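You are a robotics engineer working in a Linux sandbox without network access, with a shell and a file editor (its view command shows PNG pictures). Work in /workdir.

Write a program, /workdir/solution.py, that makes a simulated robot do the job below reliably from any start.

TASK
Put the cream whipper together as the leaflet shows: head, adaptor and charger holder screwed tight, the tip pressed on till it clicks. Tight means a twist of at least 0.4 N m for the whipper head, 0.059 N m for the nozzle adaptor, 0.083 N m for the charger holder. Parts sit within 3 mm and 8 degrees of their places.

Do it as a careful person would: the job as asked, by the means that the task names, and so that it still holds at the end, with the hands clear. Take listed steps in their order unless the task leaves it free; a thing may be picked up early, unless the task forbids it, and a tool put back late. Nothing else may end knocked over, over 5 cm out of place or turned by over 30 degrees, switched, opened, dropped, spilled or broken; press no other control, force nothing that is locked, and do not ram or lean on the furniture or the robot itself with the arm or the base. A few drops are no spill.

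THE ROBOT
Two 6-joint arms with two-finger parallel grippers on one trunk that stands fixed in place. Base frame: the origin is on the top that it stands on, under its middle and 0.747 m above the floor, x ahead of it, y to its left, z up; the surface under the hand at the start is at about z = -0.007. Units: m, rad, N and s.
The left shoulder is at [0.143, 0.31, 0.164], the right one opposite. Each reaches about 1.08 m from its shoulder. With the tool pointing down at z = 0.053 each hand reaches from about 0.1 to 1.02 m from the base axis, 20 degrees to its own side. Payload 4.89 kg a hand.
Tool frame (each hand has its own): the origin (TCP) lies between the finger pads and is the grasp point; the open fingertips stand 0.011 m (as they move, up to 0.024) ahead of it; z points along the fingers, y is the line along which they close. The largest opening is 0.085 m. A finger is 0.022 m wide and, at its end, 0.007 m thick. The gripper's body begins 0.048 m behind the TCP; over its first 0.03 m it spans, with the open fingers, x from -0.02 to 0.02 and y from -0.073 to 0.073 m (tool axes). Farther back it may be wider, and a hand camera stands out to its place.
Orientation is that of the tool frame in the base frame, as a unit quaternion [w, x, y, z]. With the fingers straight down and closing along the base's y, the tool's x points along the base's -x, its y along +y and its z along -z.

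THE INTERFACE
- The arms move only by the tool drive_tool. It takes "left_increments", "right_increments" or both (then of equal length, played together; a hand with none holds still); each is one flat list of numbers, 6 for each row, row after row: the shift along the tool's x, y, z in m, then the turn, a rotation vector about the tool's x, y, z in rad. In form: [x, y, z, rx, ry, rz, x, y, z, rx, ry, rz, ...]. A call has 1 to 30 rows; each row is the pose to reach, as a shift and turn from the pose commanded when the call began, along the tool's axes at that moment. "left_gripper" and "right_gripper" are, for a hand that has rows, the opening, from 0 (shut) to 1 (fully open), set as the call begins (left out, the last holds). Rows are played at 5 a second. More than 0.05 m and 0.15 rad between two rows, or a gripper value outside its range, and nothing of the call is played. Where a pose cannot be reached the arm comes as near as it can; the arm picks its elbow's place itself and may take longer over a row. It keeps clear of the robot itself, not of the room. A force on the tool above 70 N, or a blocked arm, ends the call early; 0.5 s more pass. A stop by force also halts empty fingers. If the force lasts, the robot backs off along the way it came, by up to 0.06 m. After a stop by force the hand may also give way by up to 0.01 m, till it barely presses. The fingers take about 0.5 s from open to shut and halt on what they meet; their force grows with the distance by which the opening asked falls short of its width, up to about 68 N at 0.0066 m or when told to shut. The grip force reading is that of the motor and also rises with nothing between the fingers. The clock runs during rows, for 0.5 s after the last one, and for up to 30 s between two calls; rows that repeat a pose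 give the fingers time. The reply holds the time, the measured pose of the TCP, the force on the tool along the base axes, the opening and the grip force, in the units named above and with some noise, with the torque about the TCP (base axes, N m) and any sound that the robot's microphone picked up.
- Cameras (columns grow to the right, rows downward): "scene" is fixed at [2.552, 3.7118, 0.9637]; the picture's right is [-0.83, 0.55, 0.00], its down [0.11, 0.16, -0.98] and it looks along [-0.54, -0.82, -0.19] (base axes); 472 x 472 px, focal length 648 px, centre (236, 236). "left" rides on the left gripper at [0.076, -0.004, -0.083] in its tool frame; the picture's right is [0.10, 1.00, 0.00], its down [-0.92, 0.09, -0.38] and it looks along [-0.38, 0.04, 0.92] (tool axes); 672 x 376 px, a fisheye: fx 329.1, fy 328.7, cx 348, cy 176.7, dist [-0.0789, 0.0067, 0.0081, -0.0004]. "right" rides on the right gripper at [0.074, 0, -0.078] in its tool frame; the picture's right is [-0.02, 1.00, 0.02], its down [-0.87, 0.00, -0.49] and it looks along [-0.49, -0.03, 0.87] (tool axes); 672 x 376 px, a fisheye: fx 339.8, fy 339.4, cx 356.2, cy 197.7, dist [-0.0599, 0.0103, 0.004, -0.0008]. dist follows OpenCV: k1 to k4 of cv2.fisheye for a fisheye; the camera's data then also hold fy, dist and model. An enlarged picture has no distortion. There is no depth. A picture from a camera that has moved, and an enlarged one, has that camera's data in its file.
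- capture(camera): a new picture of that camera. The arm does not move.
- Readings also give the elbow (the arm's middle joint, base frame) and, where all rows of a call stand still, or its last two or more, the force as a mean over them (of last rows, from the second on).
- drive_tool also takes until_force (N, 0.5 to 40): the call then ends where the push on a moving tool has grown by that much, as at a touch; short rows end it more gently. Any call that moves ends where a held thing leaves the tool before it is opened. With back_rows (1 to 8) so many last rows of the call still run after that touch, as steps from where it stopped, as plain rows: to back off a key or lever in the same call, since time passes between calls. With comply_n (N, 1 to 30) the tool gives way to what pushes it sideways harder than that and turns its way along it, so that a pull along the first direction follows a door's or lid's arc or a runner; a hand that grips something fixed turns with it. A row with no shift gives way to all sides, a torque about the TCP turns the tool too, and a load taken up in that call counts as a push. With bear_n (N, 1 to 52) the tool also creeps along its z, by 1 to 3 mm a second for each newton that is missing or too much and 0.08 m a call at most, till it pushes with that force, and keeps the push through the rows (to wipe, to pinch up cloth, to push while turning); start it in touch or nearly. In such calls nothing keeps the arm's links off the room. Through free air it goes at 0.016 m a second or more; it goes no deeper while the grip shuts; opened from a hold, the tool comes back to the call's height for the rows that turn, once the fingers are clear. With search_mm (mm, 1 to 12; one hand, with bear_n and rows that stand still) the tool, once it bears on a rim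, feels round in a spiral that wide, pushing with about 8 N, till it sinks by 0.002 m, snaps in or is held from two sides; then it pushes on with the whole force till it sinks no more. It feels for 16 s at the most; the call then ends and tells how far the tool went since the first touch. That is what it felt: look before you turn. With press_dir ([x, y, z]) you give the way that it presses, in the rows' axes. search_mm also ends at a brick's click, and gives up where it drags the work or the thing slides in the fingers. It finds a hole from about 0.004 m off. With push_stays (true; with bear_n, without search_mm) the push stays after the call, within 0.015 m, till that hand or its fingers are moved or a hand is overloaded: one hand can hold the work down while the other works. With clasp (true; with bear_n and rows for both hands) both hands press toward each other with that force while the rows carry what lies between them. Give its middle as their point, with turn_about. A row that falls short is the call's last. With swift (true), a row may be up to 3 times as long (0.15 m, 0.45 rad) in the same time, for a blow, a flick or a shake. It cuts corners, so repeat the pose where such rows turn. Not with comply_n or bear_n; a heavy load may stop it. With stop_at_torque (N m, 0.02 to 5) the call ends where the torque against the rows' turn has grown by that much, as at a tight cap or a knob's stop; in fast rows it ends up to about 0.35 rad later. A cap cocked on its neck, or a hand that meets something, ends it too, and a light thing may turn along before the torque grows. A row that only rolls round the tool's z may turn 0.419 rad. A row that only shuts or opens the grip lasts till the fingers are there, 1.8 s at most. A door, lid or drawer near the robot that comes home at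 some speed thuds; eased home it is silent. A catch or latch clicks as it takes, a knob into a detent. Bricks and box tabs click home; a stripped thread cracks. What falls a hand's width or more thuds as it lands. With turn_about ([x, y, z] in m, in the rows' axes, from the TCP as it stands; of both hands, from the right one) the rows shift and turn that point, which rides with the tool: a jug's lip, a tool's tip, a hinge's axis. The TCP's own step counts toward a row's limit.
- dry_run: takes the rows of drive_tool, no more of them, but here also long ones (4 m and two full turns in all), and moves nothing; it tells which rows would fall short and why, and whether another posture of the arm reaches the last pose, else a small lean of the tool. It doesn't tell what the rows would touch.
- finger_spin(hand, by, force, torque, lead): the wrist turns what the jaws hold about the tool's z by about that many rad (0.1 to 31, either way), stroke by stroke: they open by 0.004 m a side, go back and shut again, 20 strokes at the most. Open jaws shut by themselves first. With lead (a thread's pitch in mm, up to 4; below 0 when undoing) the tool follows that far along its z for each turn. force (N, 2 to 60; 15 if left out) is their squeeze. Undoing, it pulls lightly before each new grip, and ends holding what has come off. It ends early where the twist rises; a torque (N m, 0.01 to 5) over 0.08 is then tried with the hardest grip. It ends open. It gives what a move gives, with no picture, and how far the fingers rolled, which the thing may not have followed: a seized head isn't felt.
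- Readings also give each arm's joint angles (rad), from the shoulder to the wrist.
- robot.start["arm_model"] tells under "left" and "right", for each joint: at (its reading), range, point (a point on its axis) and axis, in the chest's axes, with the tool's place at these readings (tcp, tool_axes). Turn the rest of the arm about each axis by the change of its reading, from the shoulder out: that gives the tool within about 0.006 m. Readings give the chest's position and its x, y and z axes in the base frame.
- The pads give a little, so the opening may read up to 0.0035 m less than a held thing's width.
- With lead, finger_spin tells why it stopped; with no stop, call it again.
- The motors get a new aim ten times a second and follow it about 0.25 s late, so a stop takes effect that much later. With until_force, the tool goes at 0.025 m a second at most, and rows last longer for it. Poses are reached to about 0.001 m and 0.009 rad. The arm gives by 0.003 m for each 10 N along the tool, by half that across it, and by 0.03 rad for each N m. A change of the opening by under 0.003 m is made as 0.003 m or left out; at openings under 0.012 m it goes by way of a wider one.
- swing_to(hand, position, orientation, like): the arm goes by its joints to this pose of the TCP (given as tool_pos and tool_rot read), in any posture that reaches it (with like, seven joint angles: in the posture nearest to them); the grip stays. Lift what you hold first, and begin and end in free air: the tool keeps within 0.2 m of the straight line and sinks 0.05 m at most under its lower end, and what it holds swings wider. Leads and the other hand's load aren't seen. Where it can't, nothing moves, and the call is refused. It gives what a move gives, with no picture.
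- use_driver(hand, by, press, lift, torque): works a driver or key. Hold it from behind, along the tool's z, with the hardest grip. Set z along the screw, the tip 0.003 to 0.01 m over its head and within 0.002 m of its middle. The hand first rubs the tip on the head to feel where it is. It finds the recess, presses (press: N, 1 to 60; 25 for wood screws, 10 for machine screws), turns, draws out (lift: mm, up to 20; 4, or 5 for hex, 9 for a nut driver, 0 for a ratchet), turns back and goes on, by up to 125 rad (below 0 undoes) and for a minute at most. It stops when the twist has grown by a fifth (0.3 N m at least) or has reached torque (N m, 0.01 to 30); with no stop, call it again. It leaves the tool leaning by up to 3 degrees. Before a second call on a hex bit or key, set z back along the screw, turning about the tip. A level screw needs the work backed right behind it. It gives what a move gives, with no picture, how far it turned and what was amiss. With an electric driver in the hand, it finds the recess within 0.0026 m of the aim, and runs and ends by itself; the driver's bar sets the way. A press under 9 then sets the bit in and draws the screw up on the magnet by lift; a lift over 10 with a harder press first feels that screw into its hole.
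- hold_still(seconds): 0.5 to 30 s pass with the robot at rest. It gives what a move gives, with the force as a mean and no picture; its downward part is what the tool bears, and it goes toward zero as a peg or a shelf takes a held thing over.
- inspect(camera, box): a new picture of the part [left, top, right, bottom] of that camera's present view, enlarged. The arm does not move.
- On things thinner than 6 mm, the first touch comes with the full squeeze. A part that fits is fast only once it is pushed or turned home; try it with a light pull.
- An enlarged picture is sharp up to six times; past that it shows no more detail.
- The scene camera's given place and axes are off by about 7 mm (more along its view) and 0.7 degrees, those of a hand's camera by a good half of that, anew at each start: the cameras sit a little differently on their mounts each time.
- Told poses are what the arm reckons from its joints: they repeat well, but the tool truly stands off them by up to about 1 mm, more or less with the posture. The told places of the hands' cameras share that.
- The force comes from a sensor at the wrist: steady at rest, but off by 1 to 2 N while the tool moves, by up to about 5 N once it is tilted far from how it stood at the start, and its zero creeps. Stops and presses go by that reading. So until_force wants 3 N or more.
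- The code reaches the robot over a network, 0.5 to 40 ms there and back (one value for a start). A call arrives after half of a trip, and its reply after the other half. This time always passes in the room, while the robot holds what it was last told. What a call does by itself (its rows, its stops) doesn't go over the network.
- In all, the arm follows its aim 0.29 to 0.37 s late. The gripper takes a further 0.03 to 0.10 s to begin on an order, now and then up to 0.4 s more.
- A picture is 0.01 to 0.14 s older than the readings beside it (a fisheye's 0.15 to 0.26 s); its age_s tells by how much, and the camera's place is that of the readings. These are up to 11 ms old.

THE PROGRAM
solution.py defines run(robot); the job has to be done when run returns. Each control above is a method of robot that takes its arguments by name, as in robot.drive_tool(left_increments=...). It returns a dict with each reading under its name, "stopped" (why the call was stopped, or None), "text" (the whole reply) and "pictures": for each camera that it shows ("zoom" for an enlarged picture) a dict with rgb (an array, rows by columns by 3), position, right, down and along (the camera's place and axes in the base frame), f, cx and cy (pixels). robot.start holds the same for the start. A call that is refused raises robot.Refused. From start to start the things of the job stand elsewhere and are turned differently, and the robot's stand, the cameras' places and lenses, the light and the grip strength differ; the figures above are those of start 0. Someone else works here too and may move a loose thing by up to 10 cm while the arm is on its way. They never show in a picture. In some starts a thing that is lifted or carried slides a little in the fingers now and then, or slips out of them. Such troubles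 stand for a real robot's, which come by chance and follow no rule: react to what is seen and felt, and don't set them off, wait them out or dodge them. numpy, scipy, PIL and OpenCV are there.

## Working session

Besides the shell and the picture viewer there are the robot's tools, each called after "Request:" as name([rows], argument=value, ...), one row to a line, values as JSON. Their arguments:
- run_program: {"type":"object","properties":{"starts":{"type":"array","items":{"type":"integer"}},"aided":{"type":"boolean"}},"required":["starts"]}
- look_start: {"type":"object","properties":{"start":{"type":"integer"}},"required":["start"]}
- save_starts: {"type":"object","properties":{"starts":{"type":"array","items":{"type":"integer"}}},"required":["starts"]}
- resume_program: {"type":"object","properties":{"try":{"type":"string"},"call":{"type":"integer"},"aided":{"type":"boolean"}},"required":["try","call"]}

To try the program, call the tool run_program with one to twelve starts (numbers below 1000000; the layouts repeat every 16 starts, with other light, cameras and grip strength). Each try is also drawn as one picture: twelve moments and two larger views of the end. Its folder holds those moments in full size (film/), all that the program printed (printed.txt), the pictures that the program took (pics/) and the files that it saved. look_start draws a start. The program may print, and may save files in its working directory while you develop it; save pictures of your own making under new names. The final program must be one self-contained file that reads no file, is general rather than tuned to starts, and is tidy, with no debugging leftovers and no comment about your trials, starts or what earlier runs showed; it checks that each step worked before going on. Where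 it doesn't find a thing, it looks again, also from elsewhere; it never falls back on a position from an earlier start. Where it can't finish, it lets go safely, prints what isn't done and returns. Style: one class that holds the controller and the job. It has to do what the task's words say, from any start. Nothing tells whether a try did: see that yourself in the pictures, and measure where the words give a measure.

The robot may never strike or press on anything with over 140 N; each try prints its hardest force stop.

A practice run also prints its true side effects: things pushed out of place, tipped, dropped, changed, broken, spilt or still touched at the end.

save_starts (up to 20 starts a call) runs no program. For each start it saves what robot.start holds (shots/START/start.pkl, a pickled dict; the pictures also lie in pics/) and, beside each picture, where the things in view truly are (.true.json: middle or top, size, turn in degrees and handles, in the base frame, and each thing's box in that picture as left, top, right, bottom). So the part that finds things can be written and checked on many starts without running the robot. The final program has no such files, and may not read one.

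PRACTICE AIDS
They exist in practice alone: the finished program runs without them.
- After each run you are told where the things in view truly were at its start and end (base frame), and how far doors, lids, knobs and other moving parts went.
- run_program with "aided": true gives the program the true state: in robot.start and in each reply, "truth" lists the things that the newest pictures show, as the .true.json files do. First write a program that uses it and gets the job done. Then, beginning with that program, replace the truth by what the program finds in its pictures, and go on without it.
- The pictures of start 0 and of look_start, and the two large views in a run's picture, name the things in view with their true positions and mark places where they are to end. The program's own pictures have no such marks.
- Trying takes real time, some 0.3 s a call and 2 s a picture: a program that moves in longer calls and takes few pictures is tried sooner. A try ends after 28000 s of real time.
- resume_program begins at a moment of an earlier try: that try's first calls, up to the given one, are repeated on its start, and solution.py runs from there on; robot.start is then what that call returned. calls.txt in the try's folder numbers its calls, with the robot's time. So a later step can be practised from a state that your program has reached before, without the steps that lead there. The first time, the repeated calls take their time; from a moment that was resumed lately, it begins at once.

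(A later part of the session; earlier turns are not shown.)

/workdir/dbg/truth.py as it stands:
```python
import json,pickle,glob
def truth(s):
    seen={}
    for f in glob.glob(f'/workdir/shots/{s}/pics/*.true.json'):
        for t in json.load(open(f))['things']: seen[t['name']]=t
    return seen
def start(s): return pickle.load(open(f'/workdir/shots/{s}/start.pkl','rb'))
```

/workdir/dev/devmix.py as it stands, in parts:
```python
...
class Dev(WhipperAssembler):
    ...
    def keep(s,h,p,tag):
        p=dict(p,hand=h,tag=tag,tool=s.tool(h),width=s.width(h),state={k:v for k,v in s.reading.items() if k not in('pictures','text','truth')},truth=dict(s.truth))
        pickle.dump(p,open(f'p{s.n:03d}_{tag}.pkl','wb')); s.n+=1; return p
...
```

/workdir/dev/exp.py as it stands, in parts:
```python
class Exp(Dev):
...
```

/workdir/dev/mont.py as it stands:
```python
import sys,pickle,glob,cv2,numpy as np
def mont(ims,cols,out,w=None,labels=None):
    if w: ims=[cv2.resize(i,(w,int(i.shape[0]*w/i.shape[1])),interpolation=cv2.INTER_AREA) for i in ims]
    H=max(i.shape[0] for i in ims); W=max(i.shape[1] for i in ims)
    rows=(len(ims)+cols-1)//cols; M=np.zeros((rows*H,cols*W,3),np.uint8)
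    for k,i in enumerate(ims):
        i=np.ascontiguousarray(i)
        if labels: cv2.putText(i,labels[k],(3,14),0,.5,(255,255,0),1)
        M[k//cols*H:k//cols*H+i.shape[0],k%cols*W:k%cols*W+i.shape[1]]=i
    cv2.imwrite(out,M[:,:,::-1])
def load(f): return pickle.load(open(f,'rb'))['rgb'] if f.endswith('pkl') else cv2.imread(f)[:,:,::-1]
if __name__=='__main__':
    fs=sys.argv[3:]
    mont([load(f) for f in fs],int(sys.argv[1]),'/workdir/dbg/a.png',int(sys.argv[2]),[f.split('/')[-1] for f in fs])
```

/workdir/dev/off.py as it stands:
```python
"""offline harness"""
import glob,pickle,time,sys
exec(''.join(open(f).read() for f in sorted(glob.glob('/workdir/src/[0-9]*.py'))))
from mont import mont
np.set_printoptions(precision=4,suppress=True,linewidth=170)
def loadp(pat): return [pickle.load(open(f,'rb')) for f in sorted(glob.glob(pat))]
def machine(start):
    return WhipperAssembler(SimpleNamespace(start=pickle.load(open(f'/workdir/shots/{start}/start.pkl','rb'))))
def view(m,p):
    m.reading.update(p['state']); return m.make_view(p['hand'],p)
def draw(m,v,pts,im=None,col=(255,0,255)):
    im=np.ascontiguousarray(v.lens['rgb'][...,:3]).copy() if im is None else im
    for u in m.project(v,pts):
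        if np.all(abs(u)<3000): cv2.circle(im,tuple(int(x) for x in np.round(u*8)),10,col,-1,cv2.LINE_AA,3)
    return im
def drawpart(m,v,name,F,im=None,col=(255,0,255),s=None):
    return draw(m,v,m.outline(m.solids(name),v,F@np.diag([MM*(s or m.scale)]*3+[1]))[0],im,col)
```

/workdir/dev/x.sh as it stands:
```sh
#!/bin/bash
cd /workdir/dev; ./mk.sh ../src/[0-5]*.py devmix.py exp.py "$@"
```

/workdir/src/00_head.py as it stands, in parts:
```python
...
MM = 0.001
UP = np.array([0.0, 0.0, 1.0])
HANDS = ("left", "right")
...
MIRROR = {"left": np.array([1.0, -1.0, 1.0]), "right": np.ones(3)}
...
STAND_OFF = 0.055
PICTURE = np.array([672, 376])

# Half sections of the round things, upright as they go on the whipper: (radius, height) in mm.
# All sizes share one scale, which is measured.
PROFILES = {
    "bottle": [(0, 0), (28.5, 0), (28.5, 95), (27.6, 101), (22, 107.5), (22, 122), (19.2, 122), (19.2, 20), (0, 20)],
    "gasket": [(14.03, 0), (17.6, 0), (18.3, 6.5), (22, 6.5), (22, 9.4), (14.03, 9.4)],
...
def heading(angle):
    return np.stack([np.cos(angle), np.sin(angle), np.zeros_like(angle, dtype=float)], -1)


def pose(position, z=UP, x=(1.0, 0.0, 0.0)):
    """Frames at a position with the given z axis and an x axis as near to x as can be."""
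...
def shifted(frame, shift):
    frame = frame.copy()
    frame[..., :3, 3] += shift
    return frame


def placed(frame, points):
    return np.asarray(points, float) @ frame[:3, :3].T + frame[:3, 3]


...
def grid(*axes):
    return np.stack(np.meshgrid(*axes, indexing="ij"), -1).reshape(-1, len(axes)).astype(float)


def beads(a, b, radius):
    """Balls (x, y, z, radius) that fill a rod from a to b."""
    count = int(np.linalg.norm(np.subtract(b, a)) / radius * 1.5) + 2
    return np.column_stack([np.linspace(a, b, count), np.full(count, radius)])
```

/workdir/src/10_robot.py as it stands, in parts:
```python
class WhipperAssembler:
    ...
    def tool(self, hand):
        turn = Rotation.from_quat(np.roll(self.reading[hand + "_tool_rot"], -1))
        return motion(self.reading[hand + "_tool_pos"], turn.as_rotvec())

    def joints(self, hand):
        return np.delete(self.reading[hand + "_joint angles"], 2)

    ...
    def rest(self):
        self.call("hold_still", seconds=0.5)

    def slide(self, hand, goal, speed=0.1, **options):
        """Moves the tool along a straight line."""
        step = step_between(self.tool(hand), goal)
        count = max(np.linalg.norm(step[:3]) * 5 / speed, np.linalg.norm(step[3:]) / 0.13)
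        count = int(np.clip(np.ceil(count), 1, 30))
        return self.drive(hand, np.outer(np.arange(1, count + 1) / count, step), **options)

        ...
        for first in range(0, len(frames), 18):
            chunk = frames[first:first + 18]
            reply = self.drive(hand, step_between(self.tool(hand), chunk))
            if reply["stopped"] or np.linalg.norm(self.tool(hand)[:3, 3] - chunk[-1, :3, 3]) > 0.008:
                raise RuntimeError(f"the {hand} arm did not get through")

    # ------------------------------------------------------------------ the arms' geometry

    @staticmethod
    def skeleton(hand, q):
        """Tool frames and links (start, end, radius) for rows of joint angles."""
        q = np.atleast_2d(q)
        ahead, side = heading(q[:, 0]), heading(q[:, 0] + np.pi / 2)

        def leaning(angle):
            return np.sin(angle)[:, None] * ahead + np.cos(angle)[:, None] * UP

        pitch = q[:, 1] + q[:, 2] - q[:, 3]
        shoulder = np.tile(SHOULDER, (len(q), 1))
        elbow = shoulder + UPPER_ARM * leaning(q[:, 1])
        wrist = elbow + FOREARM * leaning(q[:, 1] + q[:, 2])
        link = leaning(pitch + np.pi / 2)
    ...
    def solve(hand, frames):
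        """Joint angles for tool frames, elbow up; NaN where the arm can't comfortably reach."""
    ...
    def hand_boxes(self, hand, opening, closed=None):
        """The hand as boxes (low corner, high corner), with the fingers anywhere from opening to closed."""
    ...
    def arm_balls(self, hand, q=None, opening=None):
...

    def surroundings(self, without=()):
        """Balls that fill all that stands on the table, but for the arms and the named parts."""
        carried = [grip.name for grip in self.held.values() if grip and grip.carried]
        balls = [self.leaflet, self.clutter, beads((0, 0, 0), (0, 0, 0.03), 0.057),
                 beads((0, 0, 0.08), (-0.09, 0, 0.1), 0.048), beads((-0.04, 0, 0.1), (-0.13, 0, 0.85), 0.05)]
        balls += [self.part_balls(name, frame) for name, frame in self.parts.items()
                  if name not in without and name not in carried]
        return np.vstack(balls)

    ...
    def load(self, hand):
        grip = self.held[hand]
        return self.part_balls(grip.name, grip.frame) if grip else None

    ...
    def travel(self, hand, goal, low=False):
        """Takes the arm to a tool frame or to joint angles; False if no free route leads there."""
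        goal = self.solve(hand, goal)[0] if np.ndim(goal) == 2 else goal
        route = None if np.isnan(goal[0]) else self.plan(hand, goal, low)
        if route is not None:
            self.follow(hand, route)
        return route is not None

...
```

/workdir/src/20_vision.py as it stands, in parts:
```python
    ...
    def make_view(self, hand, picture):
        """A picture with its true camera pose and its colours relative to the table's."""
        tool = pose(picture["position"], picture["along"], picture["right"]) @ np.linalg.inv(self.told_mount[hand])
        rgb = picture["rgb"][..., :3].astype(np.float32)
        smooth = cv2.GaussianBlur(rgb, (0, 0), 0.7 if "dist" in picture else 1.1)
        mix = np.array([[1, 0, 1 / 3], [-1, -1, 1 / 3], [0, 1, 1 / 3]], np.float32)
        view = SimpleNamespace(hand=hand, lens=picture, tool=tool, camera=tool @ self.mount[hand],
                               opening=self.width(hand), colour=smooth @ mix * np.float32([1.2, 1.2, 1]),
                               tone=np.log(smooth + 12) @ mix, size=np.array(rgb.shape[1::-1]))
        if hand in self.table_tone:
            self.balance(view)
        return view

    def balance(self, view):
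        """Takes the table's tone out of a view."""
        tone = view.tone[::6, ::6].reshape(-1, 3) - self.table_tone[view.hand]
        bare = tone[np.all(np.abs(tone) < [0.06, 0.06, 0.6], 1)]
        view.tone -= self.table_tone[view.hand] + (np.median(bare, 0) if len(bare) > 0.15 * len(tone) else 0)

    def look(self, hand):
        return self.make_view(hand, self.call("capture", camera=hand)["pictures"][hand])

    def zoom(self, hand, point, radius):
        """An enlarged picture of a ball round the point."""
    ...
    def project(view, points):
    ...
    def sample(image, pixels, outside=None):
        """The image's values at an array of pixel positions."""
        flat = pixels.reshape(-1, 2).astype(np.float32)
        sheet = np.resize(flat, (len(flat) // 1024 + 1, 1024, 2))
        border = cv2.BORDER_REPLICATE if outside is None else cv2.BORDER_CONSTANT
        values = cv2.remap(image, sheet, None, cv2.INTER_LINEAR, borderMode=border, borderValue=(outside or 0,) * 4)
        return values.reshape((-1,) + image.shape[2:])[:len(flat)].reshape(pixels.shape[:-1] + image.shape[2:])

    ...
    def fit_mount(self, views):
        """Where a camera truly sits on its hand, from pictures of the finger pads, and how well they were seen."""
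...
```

```bash
cd /workdir
ls runs/007_start2/*.pkl | xargs -n1 basename | tr '\n' ' '; ls runs/032_start18/*.pkl runs/035_start18/*.pkl| xargs -n1 basename | tr '\n' ' '; python3 - <<'E'
import pickle,cv2,numpy as np,glob,sys
sys.path.insert(0,'dev'); from mont import *
fs=sorted(glob.glob('runs/007_start2/*holder*.pkl'))[:4]+sorted(glob.glob('runs/032_start18/*.pkl'))[:3]+sorted(glob.glob('runs/035_start18/*start.pkl'))
mont([(255*(load(f)[...,:3]/255.)**.55).astype(np.uint8) for f in fs],4,'dbg/a.png',480,[f.split('/')[-1] for f in fs])
E
```

```text
p000_cal.pkl p001_cal.pkl p002_cal.pkl p003_cal.pkl p004_cal.pkl p005_cal.pkl p006_cal.pkl p007_cal.pkl p008_cal.pkl p009_cal.pkl p010_cal.pkl p011_cal.pkl p012_cal.pkl p013_finger.pkl p014_finger.pkl p015_fingers.pkl p016_fingers.pkl p017_fingers.pkl p018_fingers.pkl p019_cal.pkl p020_cal.pkl p021_cal.pkl p022_cal.pkl p023_cal.pkl p024_cal.pkl p025_cal.pkl p026_cal.pkl p027_cal.pkl p028_cal.pkl p029_cal.pkl p030_cal.pkl p031_finger.pkl p032_finger.pkl p033_fingers.pkl p034_fingers.pkl p035_fingers.pkl p036_fingers.pkl p037_bottle.pkl p038_bottle.pkl p039_bottle.pkl p040_bottle.pkl p041_bottle.pkl p042_bottle.pkl p043_bottle.pkl p044_bottle.pkl p045_bottle.pkl p046_bottle.pkl p047_gasket.pkl p048_gasket.pkl p049_gasket.pkl p050_gasket.pkl p051_gasket.pkl p052_head.pkl p053_head.pkl p054_head.pkl p055_head.pkl p056_head.pkl p057_head.pkl p058_head.pkl p059_head.pkl p060_head.pkl p061_head.pkl p062_piston.pkl p063_piston.pkl p064_piston.pkl p065_piston.pkl p066_piston.pkl p067_adaptor.pkl p068_adaptor.pkl p069_adaptor.pkl p070_adaptor.pkl p071_charger.pkl p072_charger.pkl p073_charger.pkl p074_charger.pkl p075_charger.pkl p076_holder.pkl p077_holder.pkl p078_holder.pkl p079_holder.pkl p080_tip.pkl p081_tip.pkl p000_h.pkl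 p001_w60.pkl p000_start.pkl p001_off.pkl p002_down.pkl p003_A.pkl p004_drop.pkl p005_B.pkl p006_C.pkl p007_C.pkl p008_C.pkl p009_C.pkl 
```

View /workdir/dbg/a.png

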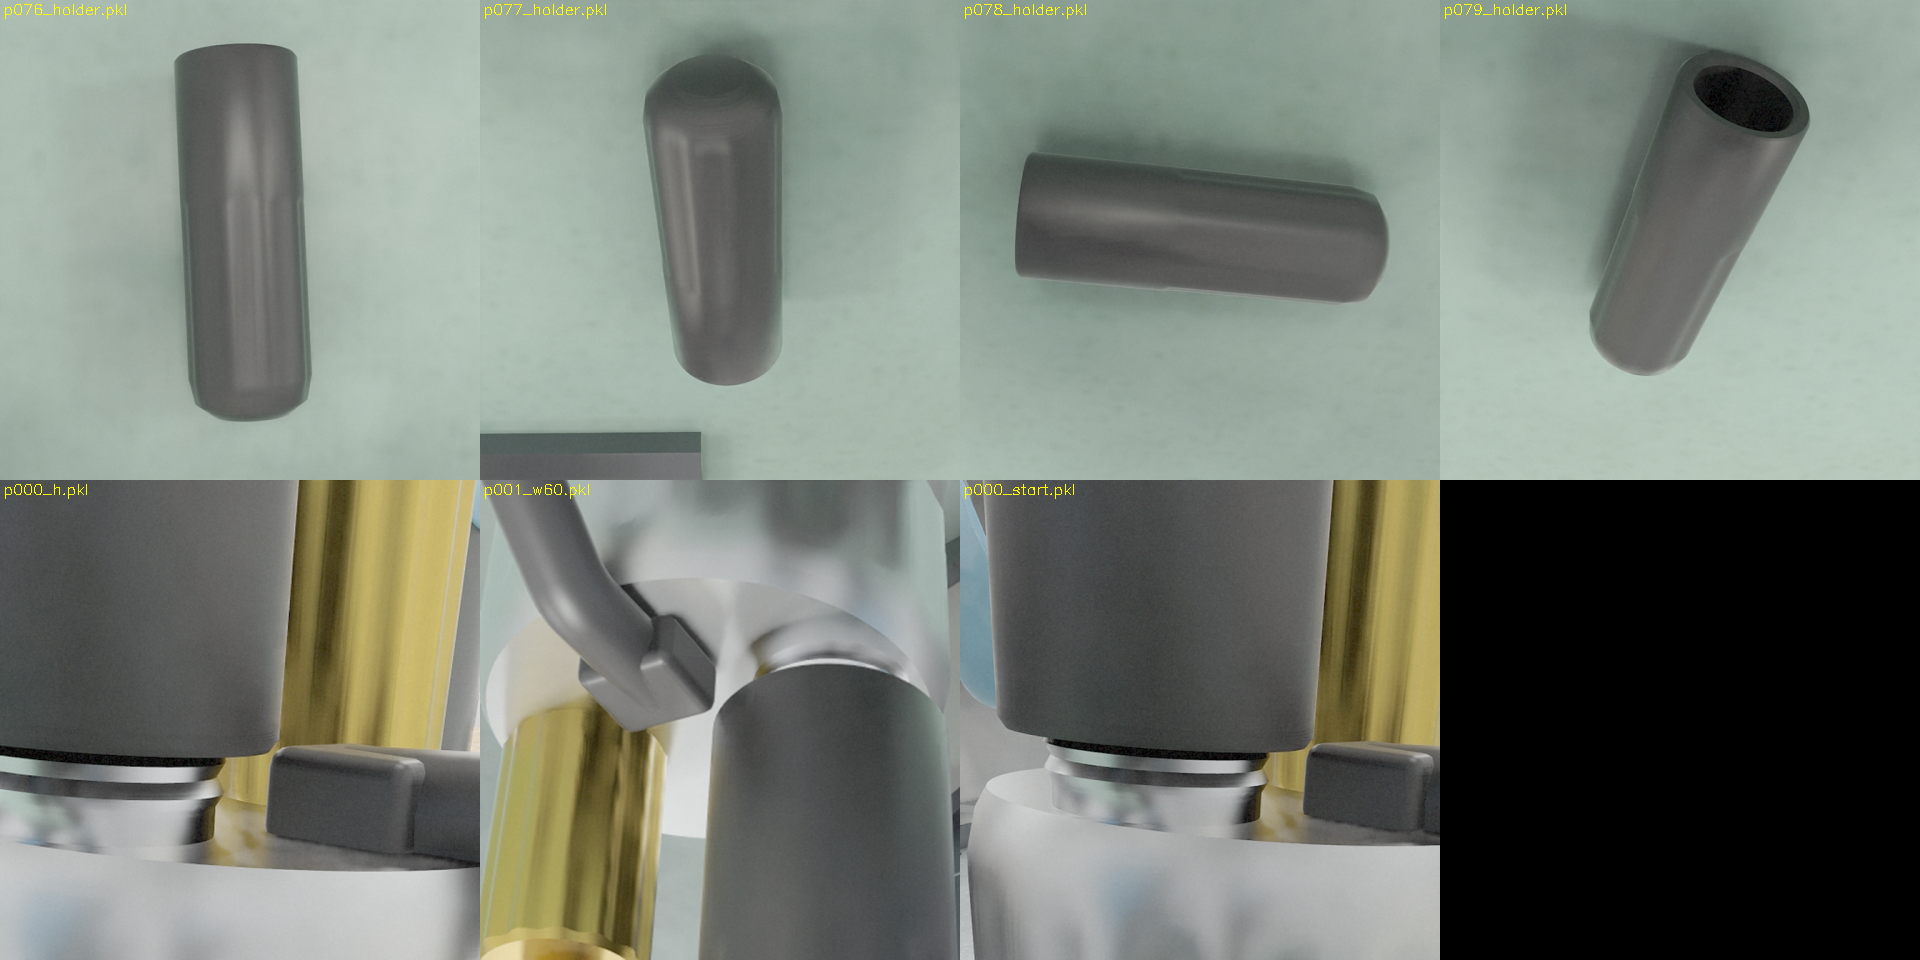

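```bash
cd /workdir && grep -h "other arm" runs/032_start18/printed.txt | cut -c1-400 | head -3; grep -h "heard" runs/*/printed.txt | cut -c1-260 | head -4; python3 - <<'E'
import sys,pickle; sys.path.insert(0,'dbg')
from truth import *
import numpy as np
st=start(0); print([j['range'] for j in st['arm_model']['right']['joints']] if 'joints' in st['arm_model']['right'] else st['arm_model']['right']); print(list(st))
for s in range(16):
    t=truth(s)['leaflet']; c=t['centre']; print(s,c[:2],t['size'],'%.0f'%((t['yaw']+90-np.degrees(np.arctan2(c[1],c[0]))+180)%360-180),end=' | ')
E
ls runs/006_start0/*.pkl | xargs -n1 basename | tr '\n' ' '; cat dev/top.py dev/t5.py dev/mk.sh
```

```text
  #8 drive_tool {} ['left hand out of reach, approached as far as the arm can: row 1 (row 1: the arm would meet the other arm; short by 0.005 m and 0.0 rad)'] L [0.206, -0.0864, 0.2448] F [0.9, -0.4, -1.0] M [0.12, 0.1, -0.01] w 0.0371 0.0 q6 -2.971
  #91 drive_tool {} ['heard: thud', 'stopped in row 7 (left hand): the held thing left the tool; the commanded pose is now the measured one'] L [0.3256, 0.0458, 0.1682] F [0.1, 0.6, 0.0] M [-0.07, 0.03, -0.01] w 0.0 41.3 q6 1.508
  #53 drive_tool {} ['heard: thud'] L [0.1714, -0.0485, 0.1946] F [0.0, 0.2, 0.3] M [-0.03, 0.0, -0.02] w 0.0851 0.1 q6 1.693
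  #19 drive_tool {} ['heard: thud', 'stopped in row 6 (left hand): the held thing left the tool; the commanded pose is now the measured one'] L [0.3394, 0.0595, 0.1671] F [0.2, 0.2, 0.3] M [-0.03, 0.04, -0.02] w 0.0 2.0 q6 1.36
  #53 drive_tool {} ['heard: thud, thud'] L [0.1739, -0.0481, 0.1753] F [-0.2, 0.4, -0.2] M [-0.06, -0.05, -0.04] w 0.0681 0.1 q6 -1.922
{'at': [0.74735, 0.17628, 0.0, 1.46119, 1.63782, 1.56853, 0.747], 'range': [[-2.96706, 2.96706], [-1.65806, 1.95477], [0.0, 0.0], [0.03491, 2.86234], [-1.15192, 4.76475], [-2.96706, 2.96706], [-3.05433, 3.05433]], 'point': [[0.06, -0.42, 0.0], [-0.0338, -0.3188, 0.0], [-0.0338, -0.3188, 0.0], [0.1099, -0.3642, 0.4185], [0.3968, -0.0984, 0.3924], [0.3104, -0.0052, 0.3924], [0.3836, 0.063, 0.2924]], 'axis': [[0.0, 0.0, 1.0], [-0.6797, 0.7335, 0.0], [0.0, 0.0, 0.0], [-0.6797, 0.7335, 0.0], [0.6797, -0.7335, 0.0], [-0.7335, -0.6797, -0.0003], [-0.0013, 0.0019, -1.0]], 'slides': [False, False, False, False, False, False, False], 'tcp': [0.3835, 0.0632, 0.1503], 'tool_axes': [[-1.0, -0.0004, 0.0013], [-0.0004, 1.0, 0.0019], [-0.0013, 0.0019, -1.0]]}
['stopped', 'text', 'time_s', 'left_tool_pos', 'left_tool_rot', 'left_force', 'left_ft_torque', 'left_grip_width', 'left_finger_force', 'left_joint angles', 'left_elbow', 'right_tool_pos', 'right_tool_rot', 'right_force', 'right_ft_torque', 'right_grip_width', 'right_finger_force', 'right_joint angles', 'right_elbow', 'chest position', 'chest axes', 'pictures', 'arm_model']
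0 [0.508, -0.038] [0.432, 0.198, 0.273] -51 | 1 [0.646, 0.035] [0.406, 0.186, 0.257] -7 | 2 [0.616, 0.045] [0.447, 0.205, 0.282] 1 | 3 [0.584, -0.06] [0.434, 0.199, 0.274] 45 | 4 [0.668, 0.091] [0.413, 0.189, 0.261] -4 | 5 [0.527, 0.043] [0.433, 0.199, 0.274] 53 | 6 [0.637, -0.155] [0.39, 0.179, 0.246] 39 | 7 [0.537, 0.004] [0.424, 0.194, 0.268] 44 | 8 [0.607, 0.249] [0.4, 0.183, 0.253] -16 | 9 [0.499, -0.03] [0.424, 0.194, 0.268] 47 | 10 [0.55, -0.105] [0.407, 0.186, 0.257] 39 | 11 [0.532, -0.011] [0.399, 0.183, 0.252] 39 | 12 [0.473, 0.029] [0.396, 0.181, 0.25] 54 | 13 [0.49, 0.02] [0.407, 0.187, 0.257] 54 | 14 [0.494, -0.139] [0.407, 0.187, 0.257] 57 | 15 [0.645, 0.063] [0.401, 0.184, 0.254] -20 | p000_survey.pkl p001_survey.pkl p002_finger.pkl p003_finger.pkl p004_fingers.pkl p005_shut.pkl p006_finger.pkl p007_finger.pkl p008_fingers.pkl p009_shut.pkl p010_survey.pkl p011_survey.pkl p012_survey.pkl p013_survey.pkl p014_survey.pkl p015_survey.pkl p016_survey.pkl p017_survey.pkl __name__='x'; exec(open('t3.py').read())
COL=dict(bottle=(90,90,90),gasket=(0,0,255),head=(150,150,150),piston=(255,0,0),adaptor=(200,160,0),charger=(0,180,220),holder=(0,0,0),tip=(255,0,255))
K=300
def uv(p): return (int((0.7-p[1])*K),int((0.85-p[0])*K))
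def top(d,extra=()):
    im=np.full((int(1.05*K),int(1.4*K),3),255,np.uint8)
    for b in d.surroundings(PARTS): cv2.circle(im,uv(b),int(b[3]*K),(210,210,190),-1)
    for y in (-.42,.42): cv2.circle(im,uv((.06,y)),int(.07*K),(150,200,255),-1)
    for B in extra:
        for b in B: cv2.circle(im,uv(b),int(b[3]*K),(100,255,100),1)
    for n,F in d.parts.items():
        for b in d.part_balls(n,F): cv2.circle(im,uv(b),max(1,int(b[3]*K)),COL[n],-1)
    return im
exec(open('top.py').read())
ims=[]
for s in range(16):
    d=world(s); im=top(d)
    for p in grid(np.arange(.1,.7,.06),np.arange(-.48,.5,.06),[d.table]):
        for h,c,o in (('left',(0,160,0),.008),('right',(255,128,0),-.008)):
            n=len(d.holds(h,p))
            if n: cv2.circle(im,uv(p+[0,o,0]),1+(n>3)+(n>12),c,-1)
    ims.append(im)
mont(ims,4,'/workdir/dbg/a.png',None,[str(i) for i in range(16)])
#!/bin/bash
cd /workdir/dev; cat "$@" > ../solution.py
```

```bash
cd /workdir && cat > dev/e21.py <<'E'
def run(robot):
    d=Exp(robot); d.show=lambda *a:None
    for h in HANDS: d.slide(h,shifted(d.tool(h),UP*max(0,.37-d.tool(h)[2,3])))
    order=sorted(HANDS,key=lambda h:-d.tool(h)[1,3]*MIRROR[h][1])
    for h in order: assert d.travel(h,pose(np.array([.24,-.15,.38])*MIRROR[h],-UP,(-1,0,0)))
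    for h in HANDS:
        d.rest()
        for y in(-1,1): d.keep(h,d.zoom(h,placed(d.tool(h),[0,y*.046,-.005]),.028).lens,'finger')
        q=d.joints(h)
        for r in np.linspace(-2.5,2.5,5)*-np.sign(q[5]):
            q[5]=r; assert d.travel(h,q); d.rest(); d.keep(h,d.look(h).lens,'survey')
E
dev/x.sh e21.py
```

```text
(no output)
```

Request:
run_program(starts=[0,1,3,4,7,8,9,11,12,14], aided=true)

```text
start 0: the program ran to its end; ended at 54 s after 40 calls; force stops 0; side effects: none; picture: runs/040_start0/film.png
truly, at the start (base frame, m): whipper bottle middle [0.237, 0.254, 0.055], turned 110.0 degrees; head gasket middle [0.381, 0.367, -0.002], turned 44.0 degrees; valve piston middle [0.094, 0.23, 0.004], turned -58.0 degrees; gas charger middle [0.301, 0.168, 0.024], turned -29.0 degrees; whipper head middle [0.528, 0.337, 0.013], turned 60.0 degrees; nozzle adaptor middle [0.35, 0.117, 0.003], turned -27.0 degrees; charger holder middle [0.402, 0.275, 0.006], turned -10.0 degrees; piping tip middle [0.024, 0.121, 0.001], turned -152.0 degrees; leaflet middle [0.508, -0.038, 0.13], turned -145.0 degrees; grey drying board middle [0.143, 0.122, 0.001], turned -111.0 degrees
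truly, at the end (base frame, m): whipper bottle middle [0.237, 0.254, 0.055], turned 110.0 degrees; head gasket middle [0.381, 0.367, -0.002], turned 44.0 degrees; valve piston middle [0.094, 0.23, 0.004], turned -58.0 degrees; gas charger middle [0.301, 0.168, 0.024], turned -29.0 degrees; whipper head middle [0.528, 0.337, 0.013], turned 60.0 degrees; nozzle adaptor middle [0.35, 0.117, 0.003], turned -27.0 degrees; charger holder middle [0.402, 0.275, 0.006], turned -10.0 degrees; piping tip middle [0.024, 0.121, 0.001], turned -152.0 degrees; grey drying board middle [0.143, 0.122, 0.001], turned -111.0 degrees; leaflet middle [0.508, -0.038, 0.13], turned -145.0 degrees

start 1: the program ran to its end; ended at 52 s after 40 calls; force stops 0; side effects: none; picture: runs/040_start1/film.png
truly, at the start (base frame, m): whipper bottle middle [0.195, 0.161, 0.063], turned 116.0 degrees; head gasket middle [0.233, 0.067, 0.002], turned -128.0 degrees; valve piston middle [0.311, 0.137, 0.009], turned -35.0 degrees; gas charger middle [0.202, 0.001, 0.03], turned 1.0 degrees; whipper head middle [0.356, 0.236, 0.019], turned 43.0 degrees; nozzle adaptor middle [0.471, 0.062, 0.008], turned 171.0 degrees; charger holder middle [0.459, 0.143, 0.011], turned -126.0 degrees; piping tip middle [0.246, -0.069, 0.006], turned 174.0 degrees; leaflet middle [0.646, 0.035, 0.126], turned -94.0 degrees; grey drying board middle [0.357, -0.152, 0.005], turned -72.0 degrees
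truly, at the end (base frame, m): whipper bottle middle [0.195, 0.161, 0.063], turned 116.0 degrees; head gasket middle [0.233, 0.067, 0.002], turned -128.0 degrees; valve piston middle [0.311, 0.137, 0.009], turned -35.0 degrees; gas charger middle [0.202, 0.001, 0.03], turned 1.0 degrees; whipper head middle [0.356, 0.236, 0.019], turned 43.0 degrees; nozzle adaptor middle [0.471, 0.062, 0.008], turned 171.0 degrees; charger holder middle [0.459, 0.143, 0.011], turned -126.0 degrees; piping tip middle [0.246, -0.069, 0.006], turned 174.0 degrees; grey drying board middle [0.357, -0.152, 0.005], turned -72.0 degrees

start 3: the program ran to its end; ended at 52 s after 40 calls; force stops 0; side effects: none; picture: runs/040_start3/film.png
truly, at the start (base frame, m): whipper bottle middle [0.232, -0.325, 0.061], turned -85.0 degrees; head gasket middle [0.225, 0.058, 0.004], turned 64.0 degrees; valve piston middle [0.59, -0.388, 0.01], turned 132.0 degrees; gas charger middle [0.372, -0.143, 0.03], turned -156.0 degrees; whipper head middle [0.141, -0.187, 0.019], turned -71.0 degrees; nozzle adaptor middle [0.327, -0.203, 0.009], turned -111.0 degrees; charger holder middle [0.236, -0.103, 0.012], turned -125.0 degrees; piping tip middle [0.315, -0.3, 0.007], turned -33.0 degrees; grey drying board middle [0.492, -0.38, 0.027], turned -53.0 degrees; leaflet middle [0.584, -0.06, 0.136], turned -51.0 degrees
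truly, at the end (base frame, m): whipper bottle middle [0.232, -0.325, 0.061], turned -85.0 degrees; head gasket middle [0.225, 0.058, 0.004], turned 64.0 degrees; valve piston middle [0.59, -0.388, 0.01], turned 132.0 degrees; gas charger middle [0.372, -0.143, 0.03], turned -156.0 degrees; whipper head middle [0.141, -0.187, 0.019], turned -71.0 degrees; nozzle adaptor middle [0.327, -0.203, 0.009], turned -111.0 degrees; charger holder middle [0.236, -0.103, 0.012], turned -125.0 degrees; piping tip middle [0.315, -0.3, 0.007], turned -33.0 degrees

start 4: the program ran to its end; ended at 53 s after 40 calls; force stops 0; side effects: none; picture: runs/040_start4/film.png
truly, at the start (base frame, m): whipper bottle middle [0.486, 0.048, 0.059], turned -116.0 degrees; head gasket middle [0.139, -0.089, 0.003], turned 52.0 degrees; valve piston middle [0.223, -0.036, 0.009], turned -76.0 degrees; gas charger middle [0.336, 0.076, 0.029], turned 50.0 degrees; whipper head middle [0.286, 0.154, 0.018], turned -163.0 degrees; nozzle adaptor middle [0.14, -0.265, 0.008], turned -116.0 degrees; charger holder middle [0.429, 0.273, 0.01], turned 47.0 degrees; piping tip middle [0.364, 0.136, 0.006], turned 10.0 degrees; leaflet middle [0.668, 0.091, 0.128], turned -86.0 degrees
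truly, at the end (base frame, m): whipper bottle middle [0.486, 0.048, 0.059], turned -116.0 degrees; head gasket middle [0.139, -0.089, 0.003], turned 52.0 degrees; valve piston middle [0.223, -0.036, 0.009], turned -76.0 degrees; gas charger middle [0.336, 0.076, 0.029], turned 50.0 degrees; whipper head middle [0.286, 0.154, 0.018], turned -163.0 degrees; nozzle adaptor middle [0.14, -0.265, 0.008], turned -116.0 degrees; charger holder middle [0.429, 0.273, 0.01], turned 47.0 degrees; piping tip middle [0.364, 0.136, 0.006], turned 10.0 degrees; grey drying board middle [0.286, -0.143, 0.006], turned -37.0 degrees

start 7: the program ran to its end; ended at 51 s after 40 calls; force stops 0; side effects: none; picture: runs/040_start7/film.png
truly, at the start (base frame, m): whipper bottle middle [0.231, -0.258, 0.063], turned -58.0 degrees; head gasket middle [0.349, -0.381, 0.004], turned -174.0 degrees; valve piston middle [0.402, -0.291, 0.01], turned -25.0 degrees; gas charger middle [0.325, -0.2, 0.031], turned 157.0 degrees; whipper head middle [0.235, -0.118, 0.019], turned -47.0 degrees; nozzle adaptor middle [0.417, -0.489, 0.009], turned -105.0 degrees; charger holder middle [0.106, -0.14, 0.012], turned 107.0 degrees; piping tip middle [0.374, -0.262, 0.007], turned -119.0 degrees; leaflet middle [0.537, 0.004, 0.132], turned -46.0 degrees; grey drying board middle [0.535, -0.372, 0.007], turned 12.0 degrees
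truly, at the end (base frame, m): whipper bottle middle [0.231, -0.258, 0.063], turned -58.0 degrees; head gasket middle [0.349, -0.381, 0.004], turned -174.0 degrees; valve piston middle [0.402, -0.291, 0.01], turned -25.0 degrees; gas charger middle [0.325, -0.2, 0.031], turned 157.0 degrees; whipper head middle [0.235, -0.118, 0.019], turned -47.0 degrees; nozzle adaptor middle [0.417, -0.489, 0.009], turned -105.0 degrees; charger holder middle [0.106, -0.14, 0.012], turned 107.0 degrees; piping tip middle [0.374, -0.262, 0.007], turned -119.0 degrees; leaflet middle [0.537, 0.004, 0.132], turned -46.0 degrees

start 8: the program ran to its end; ended at 54 s after 40 calls; force stops 0; side effects: none; picture: runs/040_start8/film.png
truly, at the start (base frame, m): whipper bottle middle [0.396, 0.245, 0.061], turned 3.0 degrees; head gasket middle [0.269, 0.161, 0.001], turned 62.0 degrees; valve piston middle [0.428, 0.169, 0.008], turned 143.0 degrees; gas charger middle [0.316, 0.138, 0.028], turned 84.0 degrees; whipper head middle [0.153, 0.007, 0.017], turned -73.0 degrees; nozzle adaptor middle [0.352, 0.158, 0.006], turned 72.0 degrees; charger holder middle [0.065, 0.104, 0.009], turned 92.0 degrees; piping tip middle [0.181, 0.204, 0.004], turned -178.0 degrees; leaflet middle [0.607, 0.249, 0.122], turned -84.0 degrees; grey drying board middle [0.34, -0.039, 0.004], turned -133.0 degrees
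truly, at the end (base frame, m): whipper bottle middle [0.396, 0.245, 0.061], turned 3.0 degrees; head gasket middle [0.269, 0.161, 0.001], turned 62.0 degrees; valve piston middle [0.428, 0.169, 0.008], turned 143.0 degrees; gas charger middle [0.316, 0.138, 0.028], turned 84.0 degrees; whipper head middle [0.153, 0.007, 0.017], turned -73.0 degrees; nozzle adaptor middle [0.352, 0.158, 0.006], turned 72.0 degrees; charger holder middle [0.065, 0.104, 0.009], turned 92.0 degrees; piping tip middle [0.181, 0.204, 0.004], turned -178.0 degrees; grey drying board middle [0.34, -0.039, 0.004], turned -133.0 degrees

start 9: the program ran to its end; ended at 54 s after 40 calls; force stops 0; side effects: none; picture: runs/040_start9/film.png
truly, at the start (base frame, m): whipper bottle middle [0.316, -0.28, 0.059], turned -36.0 degrees; head gasket middle [0.128, -0.074, 0.002], turned -95.0 degrees; valve piston middle [0.283, -0.209, 0.008], turned 10.0 degrees; gas charger middle [0.573, -0.316, 0.028], turned 153.0 degrees; whipper head middle [0.228, -0.192, 0.017], turned -52.0 degrees; nozzle adaptor middle [0.337, -0.514, 0.007], turned -84.0 degrees; charger holder middle [0.364, -0.104, 0.01], turned 106.0 degrees; piping tip middle [0.269, -0.133, 0.005], turned 95.0 degrees; leaflet middle [0.499, -0.03, 0.131], turned -46.0 degrees; grey drying board middle [0.412, -0.471, 0.005], turned -45.0 degrees
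truly, at the end (base frame, m): whipper bottle middle [0.316, -0.28, 0.059], turned -36.0 degrees; head gasket middle [0.128, -0.074, 0.002], turned -95.0 degrees; valve piston middle [0.283, -0.209, 0.008], turned 10.0 degrees; gas charger middle [0.573, -0.316, 0.028], turned 153.0 degrees; whipper head middle [0.228, -0.192, 0.017], turned -52.0 degrees; nozzle adaptor middle [0.337, -0.514, 0.007], turned -84.0 degrees; charger holder middle [0.364, -0.104, 0.01], turned 106.0 degrees; piping tip middle [0.269, -0.133, 0.005], turned 95.0 degrees; leaflet middle [0.499, -0.03, 0.131], turned -46.0 degrees

start 11: the program ran to its end; ended at 56 s after 41 calls; force stops 0; side effects: none; picture: runs/040_start11/film.png
truly, at the start (base frame, m): whipper bottle middle [0.381, -0.519, 0.063], turned 163.0 degrees; head gasket middle [0.138, -0.193, 0.004], turned 2.0 degrees; valve piston middle [0.244, -0.372, 0.01], turned 175.0 degrees; gas charger middle [0.259, -0.31, 0.031], turned 62.0 degrees; whipper head middle [0.33, -0.274, 0.02], turned -19.0 degrees; nozzle adaptor middle [0.597, -0.329, 0.009], turned 172.0 degrees; charger holder middle [0.28, -0.144, 0.012], turned 22.0 degrees; piping tip middle [0.52, -0.273, 0.007], turned -26.0 degrees; leaflet middle [0.532, -0.011, 0.125], turned -52.0 degrees
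truly, at the end (base frame, m): whipper bottle middle [0.381, -0.519, 0.063], turned 163.0 degrees; head gasket middle [0.138, -0.193, 0.004], turned 2.0 degrees; valve piston middle [0.244, -0.372, 0.01], turned 175.0 degrees; gas charger middle [0.259, -0.31, 0.031], turned 62.0 degrees; whipper head middle [0.33, -0.274, 0.02], turned -19.0 degrees; nozzle adaptor middle [0.597, -0.329, 0.009], turned 172.0 degrees; charger holder middle [0.28, -0.144, 0.012], turned 22.0 degrees; piping tip middle [0.52, -0.273, 0.007], turned -26.0 degrees; leaflet middle [0.532, -0.011, 0.125], turned -52.0 degrees

start 12: the program ran to its end; ended at 56 s after 40 calls; force stops 0; side effects: none; picture: runs/040_start12/film.png
truly, at the start (base frame, m): whipper bottle middle [0.195, -0.038, 0.054], turned 43.0 degrees; head gasket middle [0.066, -0.265, -0.004], turned -152.0 degrees; valve piston middle [0.294, -0.141, 0.003], turned -95.0 degrees; gas charger middle [0.135, -0.296, 0.0], turned 154.0 degrees; whipper head middle [0.231, -0.122, 0.012], turned 124.0 degrees; nozzle adaptor middle [0.372, -0.181, 0.001], turned -72.0 degrees; charger holder middle [0.195, -0.212, 0.004], turned -73.0 degrees; piping tip middle [0.334, -0.202, 0.0], turned 141.0 degrees; leaflet middle [0.473, 0.029, 0.117], turned -32.0 degrees; grey drying board middle [0.407, -0.31, -0.001], turned -57.0 degrees
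truly, at the end (base frame, m): whipper bottle middle [0.195, -0.038, 0.054], turned 43.0 degrees; head gasket middle [0.066, -0.265, -0.004], turned -152.0 degrees; valve piston middle [0.294, -0.141, 0.003], turned -95.0 degrees; gas charger middle [0.135, -0.296, 0.0], turned 154.0 degrees; whipper head middle [0.231, -0.122, 0.012], turned 124.0 degrees; nozzle adaptor middle [0.372, -0.181, 0.001], turned -72.0 degrees; charger holder middle [0.195, -0.212, 0.004], turned -73.0 degrees; piping tip middle [0.334, -0.202, 0.0], turned 141.0 degrees; leaflet middle [0.473, 0.029, 0.117], turned -32.0 degrees; grey drying board middle [0.407, -0.31, -0.001], turned -57.0 degrees

start 14: the program ran to its end; ended at 53 s after 40 calls; force stops 0; side effects: none; picture: runs/040_start14/film.png
truly, at the start (base frame, m): whipper bottle middle [0.216, -0.394, 0.06], turned 61.0 degrees; head gasket middle [0.29, -0.233, -0.003], turned 30.0 degrees; valve piston middle [0.305, -0.288, 0.004], turned 162.0 degrees; gas charger middle [0.364, -0.353, 0.026], turned -49.0 degrees; whipper head middle [0.22, -0.007, 0.014], turned -84.0 degrees; nozzle adaptor middle [0.141, -0.208, 0.002], turned -158.0 degrees; charger holder middle [0.112, -0.109, 0.005], turned 123.0 degrees; piping tip middle [0.052, -0.285, 0.0], turned 5.0 degrees; grey drying board middle [0.419, -0.336, 0.0], turned -29.0 degrees; leaflet middle [0.494, -0.139, 0.12], turned -49.0 degrees
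truly, at the end (base frame, m): whipper bottle middle [0.216, -0.394, 0.06], turned 61.0 degrees; head gasket middle [0.29, -0.233, -0.003], turned 30.0 degrees; valve piston middle [0.305, -0.288, 0.004], turned 162.0 degrees; gas charger middle [0.364, -0.353, 0.026], turned -49.0 degrees; whipper head middle [0.22, -0.007, 0.014], turned -84.0 degrees; nozzle adaptor middle [0.141, -0.208, 0.002], turned -158.0 degrees; charger holder middle [0.112, -0.109, 0.005], turned 123.0 degrees; piping tip middle [0.052, -0.285, 0.0], turned 5.0 degrees; leaflet middle [0.494, -0.139, 0.12], turned -49.0 degrees
```

```bash
cd /workdir
cat > src/30_find.py <<'E'

    # ------------------------------------------------------------------ the survey of the table

    def look_round(self, hand, point):
        """Wide pictures to all sides, with the tool at a point."""
        views = []
        q = np.fmax.reduce(self.solve(hand, pose(point, -UP, heading(np.arange(3.0)))))
        for q[5] in np.linspace(-2.5, 2.5, 5) * (1 if self.joints(hand)[5] < 0 else -1):
            if self.travel(hand, q):
                self.rest()
                views.append(self.look(hand))
        return views

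    def cover(self, view, balls):
        """The part of a wide picture that balls take up."""
        mask = np.zeros(view.size[::-1], np.uint8)
        rays = balls[:, :3] - view.camera[:3, 3]
        ahead = rays @ view.camera[:3, 2] > 0.13
        discs = pose(balls[ahead, :3], rays[ahead])
        ring = heading(np.arange(10) * np.pi / 5)
        rims = discs[:, None, :3, 3] + np.einsum("nij,kj->nki", discs[:, :3, :3], ring) * balls[ahead, 3, None, None]
        for rim in np.round(self.project(view, rims)).astype(np.int32):
            cv2.fillConvexPoly(mask, rim, 1)
        return mask > 0

    def robot_cover(self, view):
        """The part of a wide picture that shows the robot, or nothing."""
        mask = self.cover(view, np.vstack([self.mast()] + [self.arm_balls(hand) for hand in HANDS])).astype(np.uint8)
        for low, high in self.hand_boxes(view.hand, view.opening)[:9]:
            points = placed(view.tool, grid(*np.linspace(low - MM, high + MM, 5).T))
            cv2.fillConvexPoly(mask, cv2.convexHull(self.project(view, points).astype(np.int32)), 1)
        rows, columns = np.indices(mask.shape)
        return (mask > 0) | (np.hypot(columns - view.lens["cx"], rows - view.lens["cy"]) > 0.98 * view.lens["f"])

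    @staticmethod
    def bare(view):
        """Where a view shows the table's own colour."""
        red, blue, light = np.moveaxis(cv2.GaussianBlur(view.tone, (0, 0), 0.8), -1, 0)
        return (red > -0.09) & (red < 0.05) & (np.abs(blue) < 0.07) & (light > -0.6) & (light < 0.35)

    def gather(self, views, images, points):
        """At points, the mean of the views' images, and how many of the views see each point."""
        total, count = np.zeros(points.shape[:-1]), np.zeros(points.shape[:-1])
        for view, image in zip(views, images):
            layers = np.dstack([image * view.clear, view.clear]).astype(np.float32)
            value, seen = np.moveaxis(self.sample(layers, self.project(view, points), outside=0), -1, 0)
            total, count = total + value, count + seen
        return total / np.maximum(count, 0.5), count
E
python3 - <<'E'
import re
p='/workdir/src/10_robot.py'; s=open(p).read()
s=s.replace('''        balls = [self.leaflet, self.clutter, beads((0, 0, 0), (0, 0, 0.03), 0.057),
                 beads((0, 0, 0.08), (-0.09, 0, 0.1), 0.048), beads((-0.04, 0, 0.1), (-0.13, 0, 0.85), 0.05)]
''','''        balls = [self.leaflet, self.clutter, self.mast()]
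''').replace('''    def surroundings(self''','''    @staticmethod
    def mast():
        return np.vstack([beads((0, 0, 0), (0, 0, 0.03), 0.057), beads((0, 0, 0.08), (-0.09, 0, 0.1), 0.048),
                          beads((-0.04, 0, 0.1), (-0.13, 0, 0.85), 0.05)])

    def surroundings(self''')
open(p,'w').write(s)
p='/workdir/src/20_vision.py'; s=open(p).read()
s=s.replace('''        if hand in self.table_tone:
            self.balance(view)
''','''        if hand in self.table_tone:
            self.balance(view)
        if "dist" in picture:
            view.clear = ~self.robot_cover(view)
''')
open(p,'w').write(s)
p='/workdir/src/00_head.py'; s=open(p).read()
s=s.replace('''PICTURE = np.array([672, 376])
''','''PICTURE = np.array([672, 376])

# The cells of the maps that are made of the table.
CELL = 0.004
MAP = np.dstack(np.meshgrid(np.arange(-0.5, 0.9, CELL), np.arange(-0.84, 0.84, CELL), [0.0], indexing="ij"))
''')
open(p,'w').write(s)
E
cat > dev/sv.py <<'E'
exec(open('off.py').read()); sys.path.insert(0,'/workdir/dbg'); from truth import truth
import os
def survey_data(s,run='040'):
    m=machine(s); P=loadp(f'/workdir/runs/{run}_start{s}/*survey.pkl'); V=[view(m,p) for p in P]
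    for h in HANDS:
        t=np.vstack([m.sample(v.tone,m.project(v,grid(np.arange(.1,.4,.01),np.arange(-.3,.3,.01),[0])))[m.sample(v.clear.astype(np.float32),m.project(v,grid(np.arange(.1,.4,.01),np.arange(-.3,.3,.01),[0])),0)>.9] for v in V if v.hand==h])
        m.table_tone[h]=np.median(t,0)
        m.mount[h],q=m.fit_mount([view(m,p) for p in loadp(f'/workdir/runs/{run}_start{s}/*finger.pkl') if p['hand']==h])
    V=[view(m,p) for p in P]; m.truth=P[-1]['truth']
    return m,V
SET=(0,1,3,4,7,8,9,11,12,14)
def show(a): return np.ascontiguousarray(np.clip(a,0,255).astype(np.uint8)[::-1,::-1])
E
cat > dev/t8.py <<'E'
exec(open('sv.py').read())
ims=[]
for s in (0,1,3,12,14):
    m,V=survey_data(s); P=MAP+UP*m.table; t=time.time()
    f,n=m.gather(V,[m.bare(v) for v in V],P); print(time.time()-t,m.table_tone)
    rgb=np.dstack([m.gather(V,[v.lens['rgb'][...,c] for v in V],P)[0] for c in range(3)])
    ims+=[show(rgb),show(np.dstack([f*255,f*255,np.where(n<.5,160,f*255)]))]
v=V[1]; a=v.lens['rgb'][...,:3].copy(); a[~v.clear,0]=160; v=V[5]; b=v.lens['rgb'][...,:3].copy(); b[~v.clear,0]=160
mont(ims+[a,b],4,'/workdir/dbg/a.png',420)
E
cd dev && python3 t8.py
```

```text
0.09524035453796387 {'left': array([-0.1772, -0.1619,  4.8388], dtype=float32), 'right': array([-0.146 , -0.0729,  4.8796], dtype=float32)}
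0.09375572204589844 {'left': array([-0.0611, -0.023 ,  4.9077], dtype=float32), 'right': array([-0.0549, -0.0568,  4.997 ], dtype=float32)}
0.0966801643371582 {'left': array([-0.0961, -0.0476,  4.9454], dtype=float32), 'right': array([-0.1001, -0.0494,  4.8506], dtype=float32)}
0.1123514175415039 {'left': array([-0.0874, -0.1211,  4.856 ], dtype=float32), 'right': array([-0.0181, -0.1515,  4.9916], dtype=float32)}
0.09643125534057617 {'left': array([-0.1335, -0.0904,  4.9884], dtype=float32), 'right': array([-0.1139, -0.0206,  4.9578], dtype=float32)}
```

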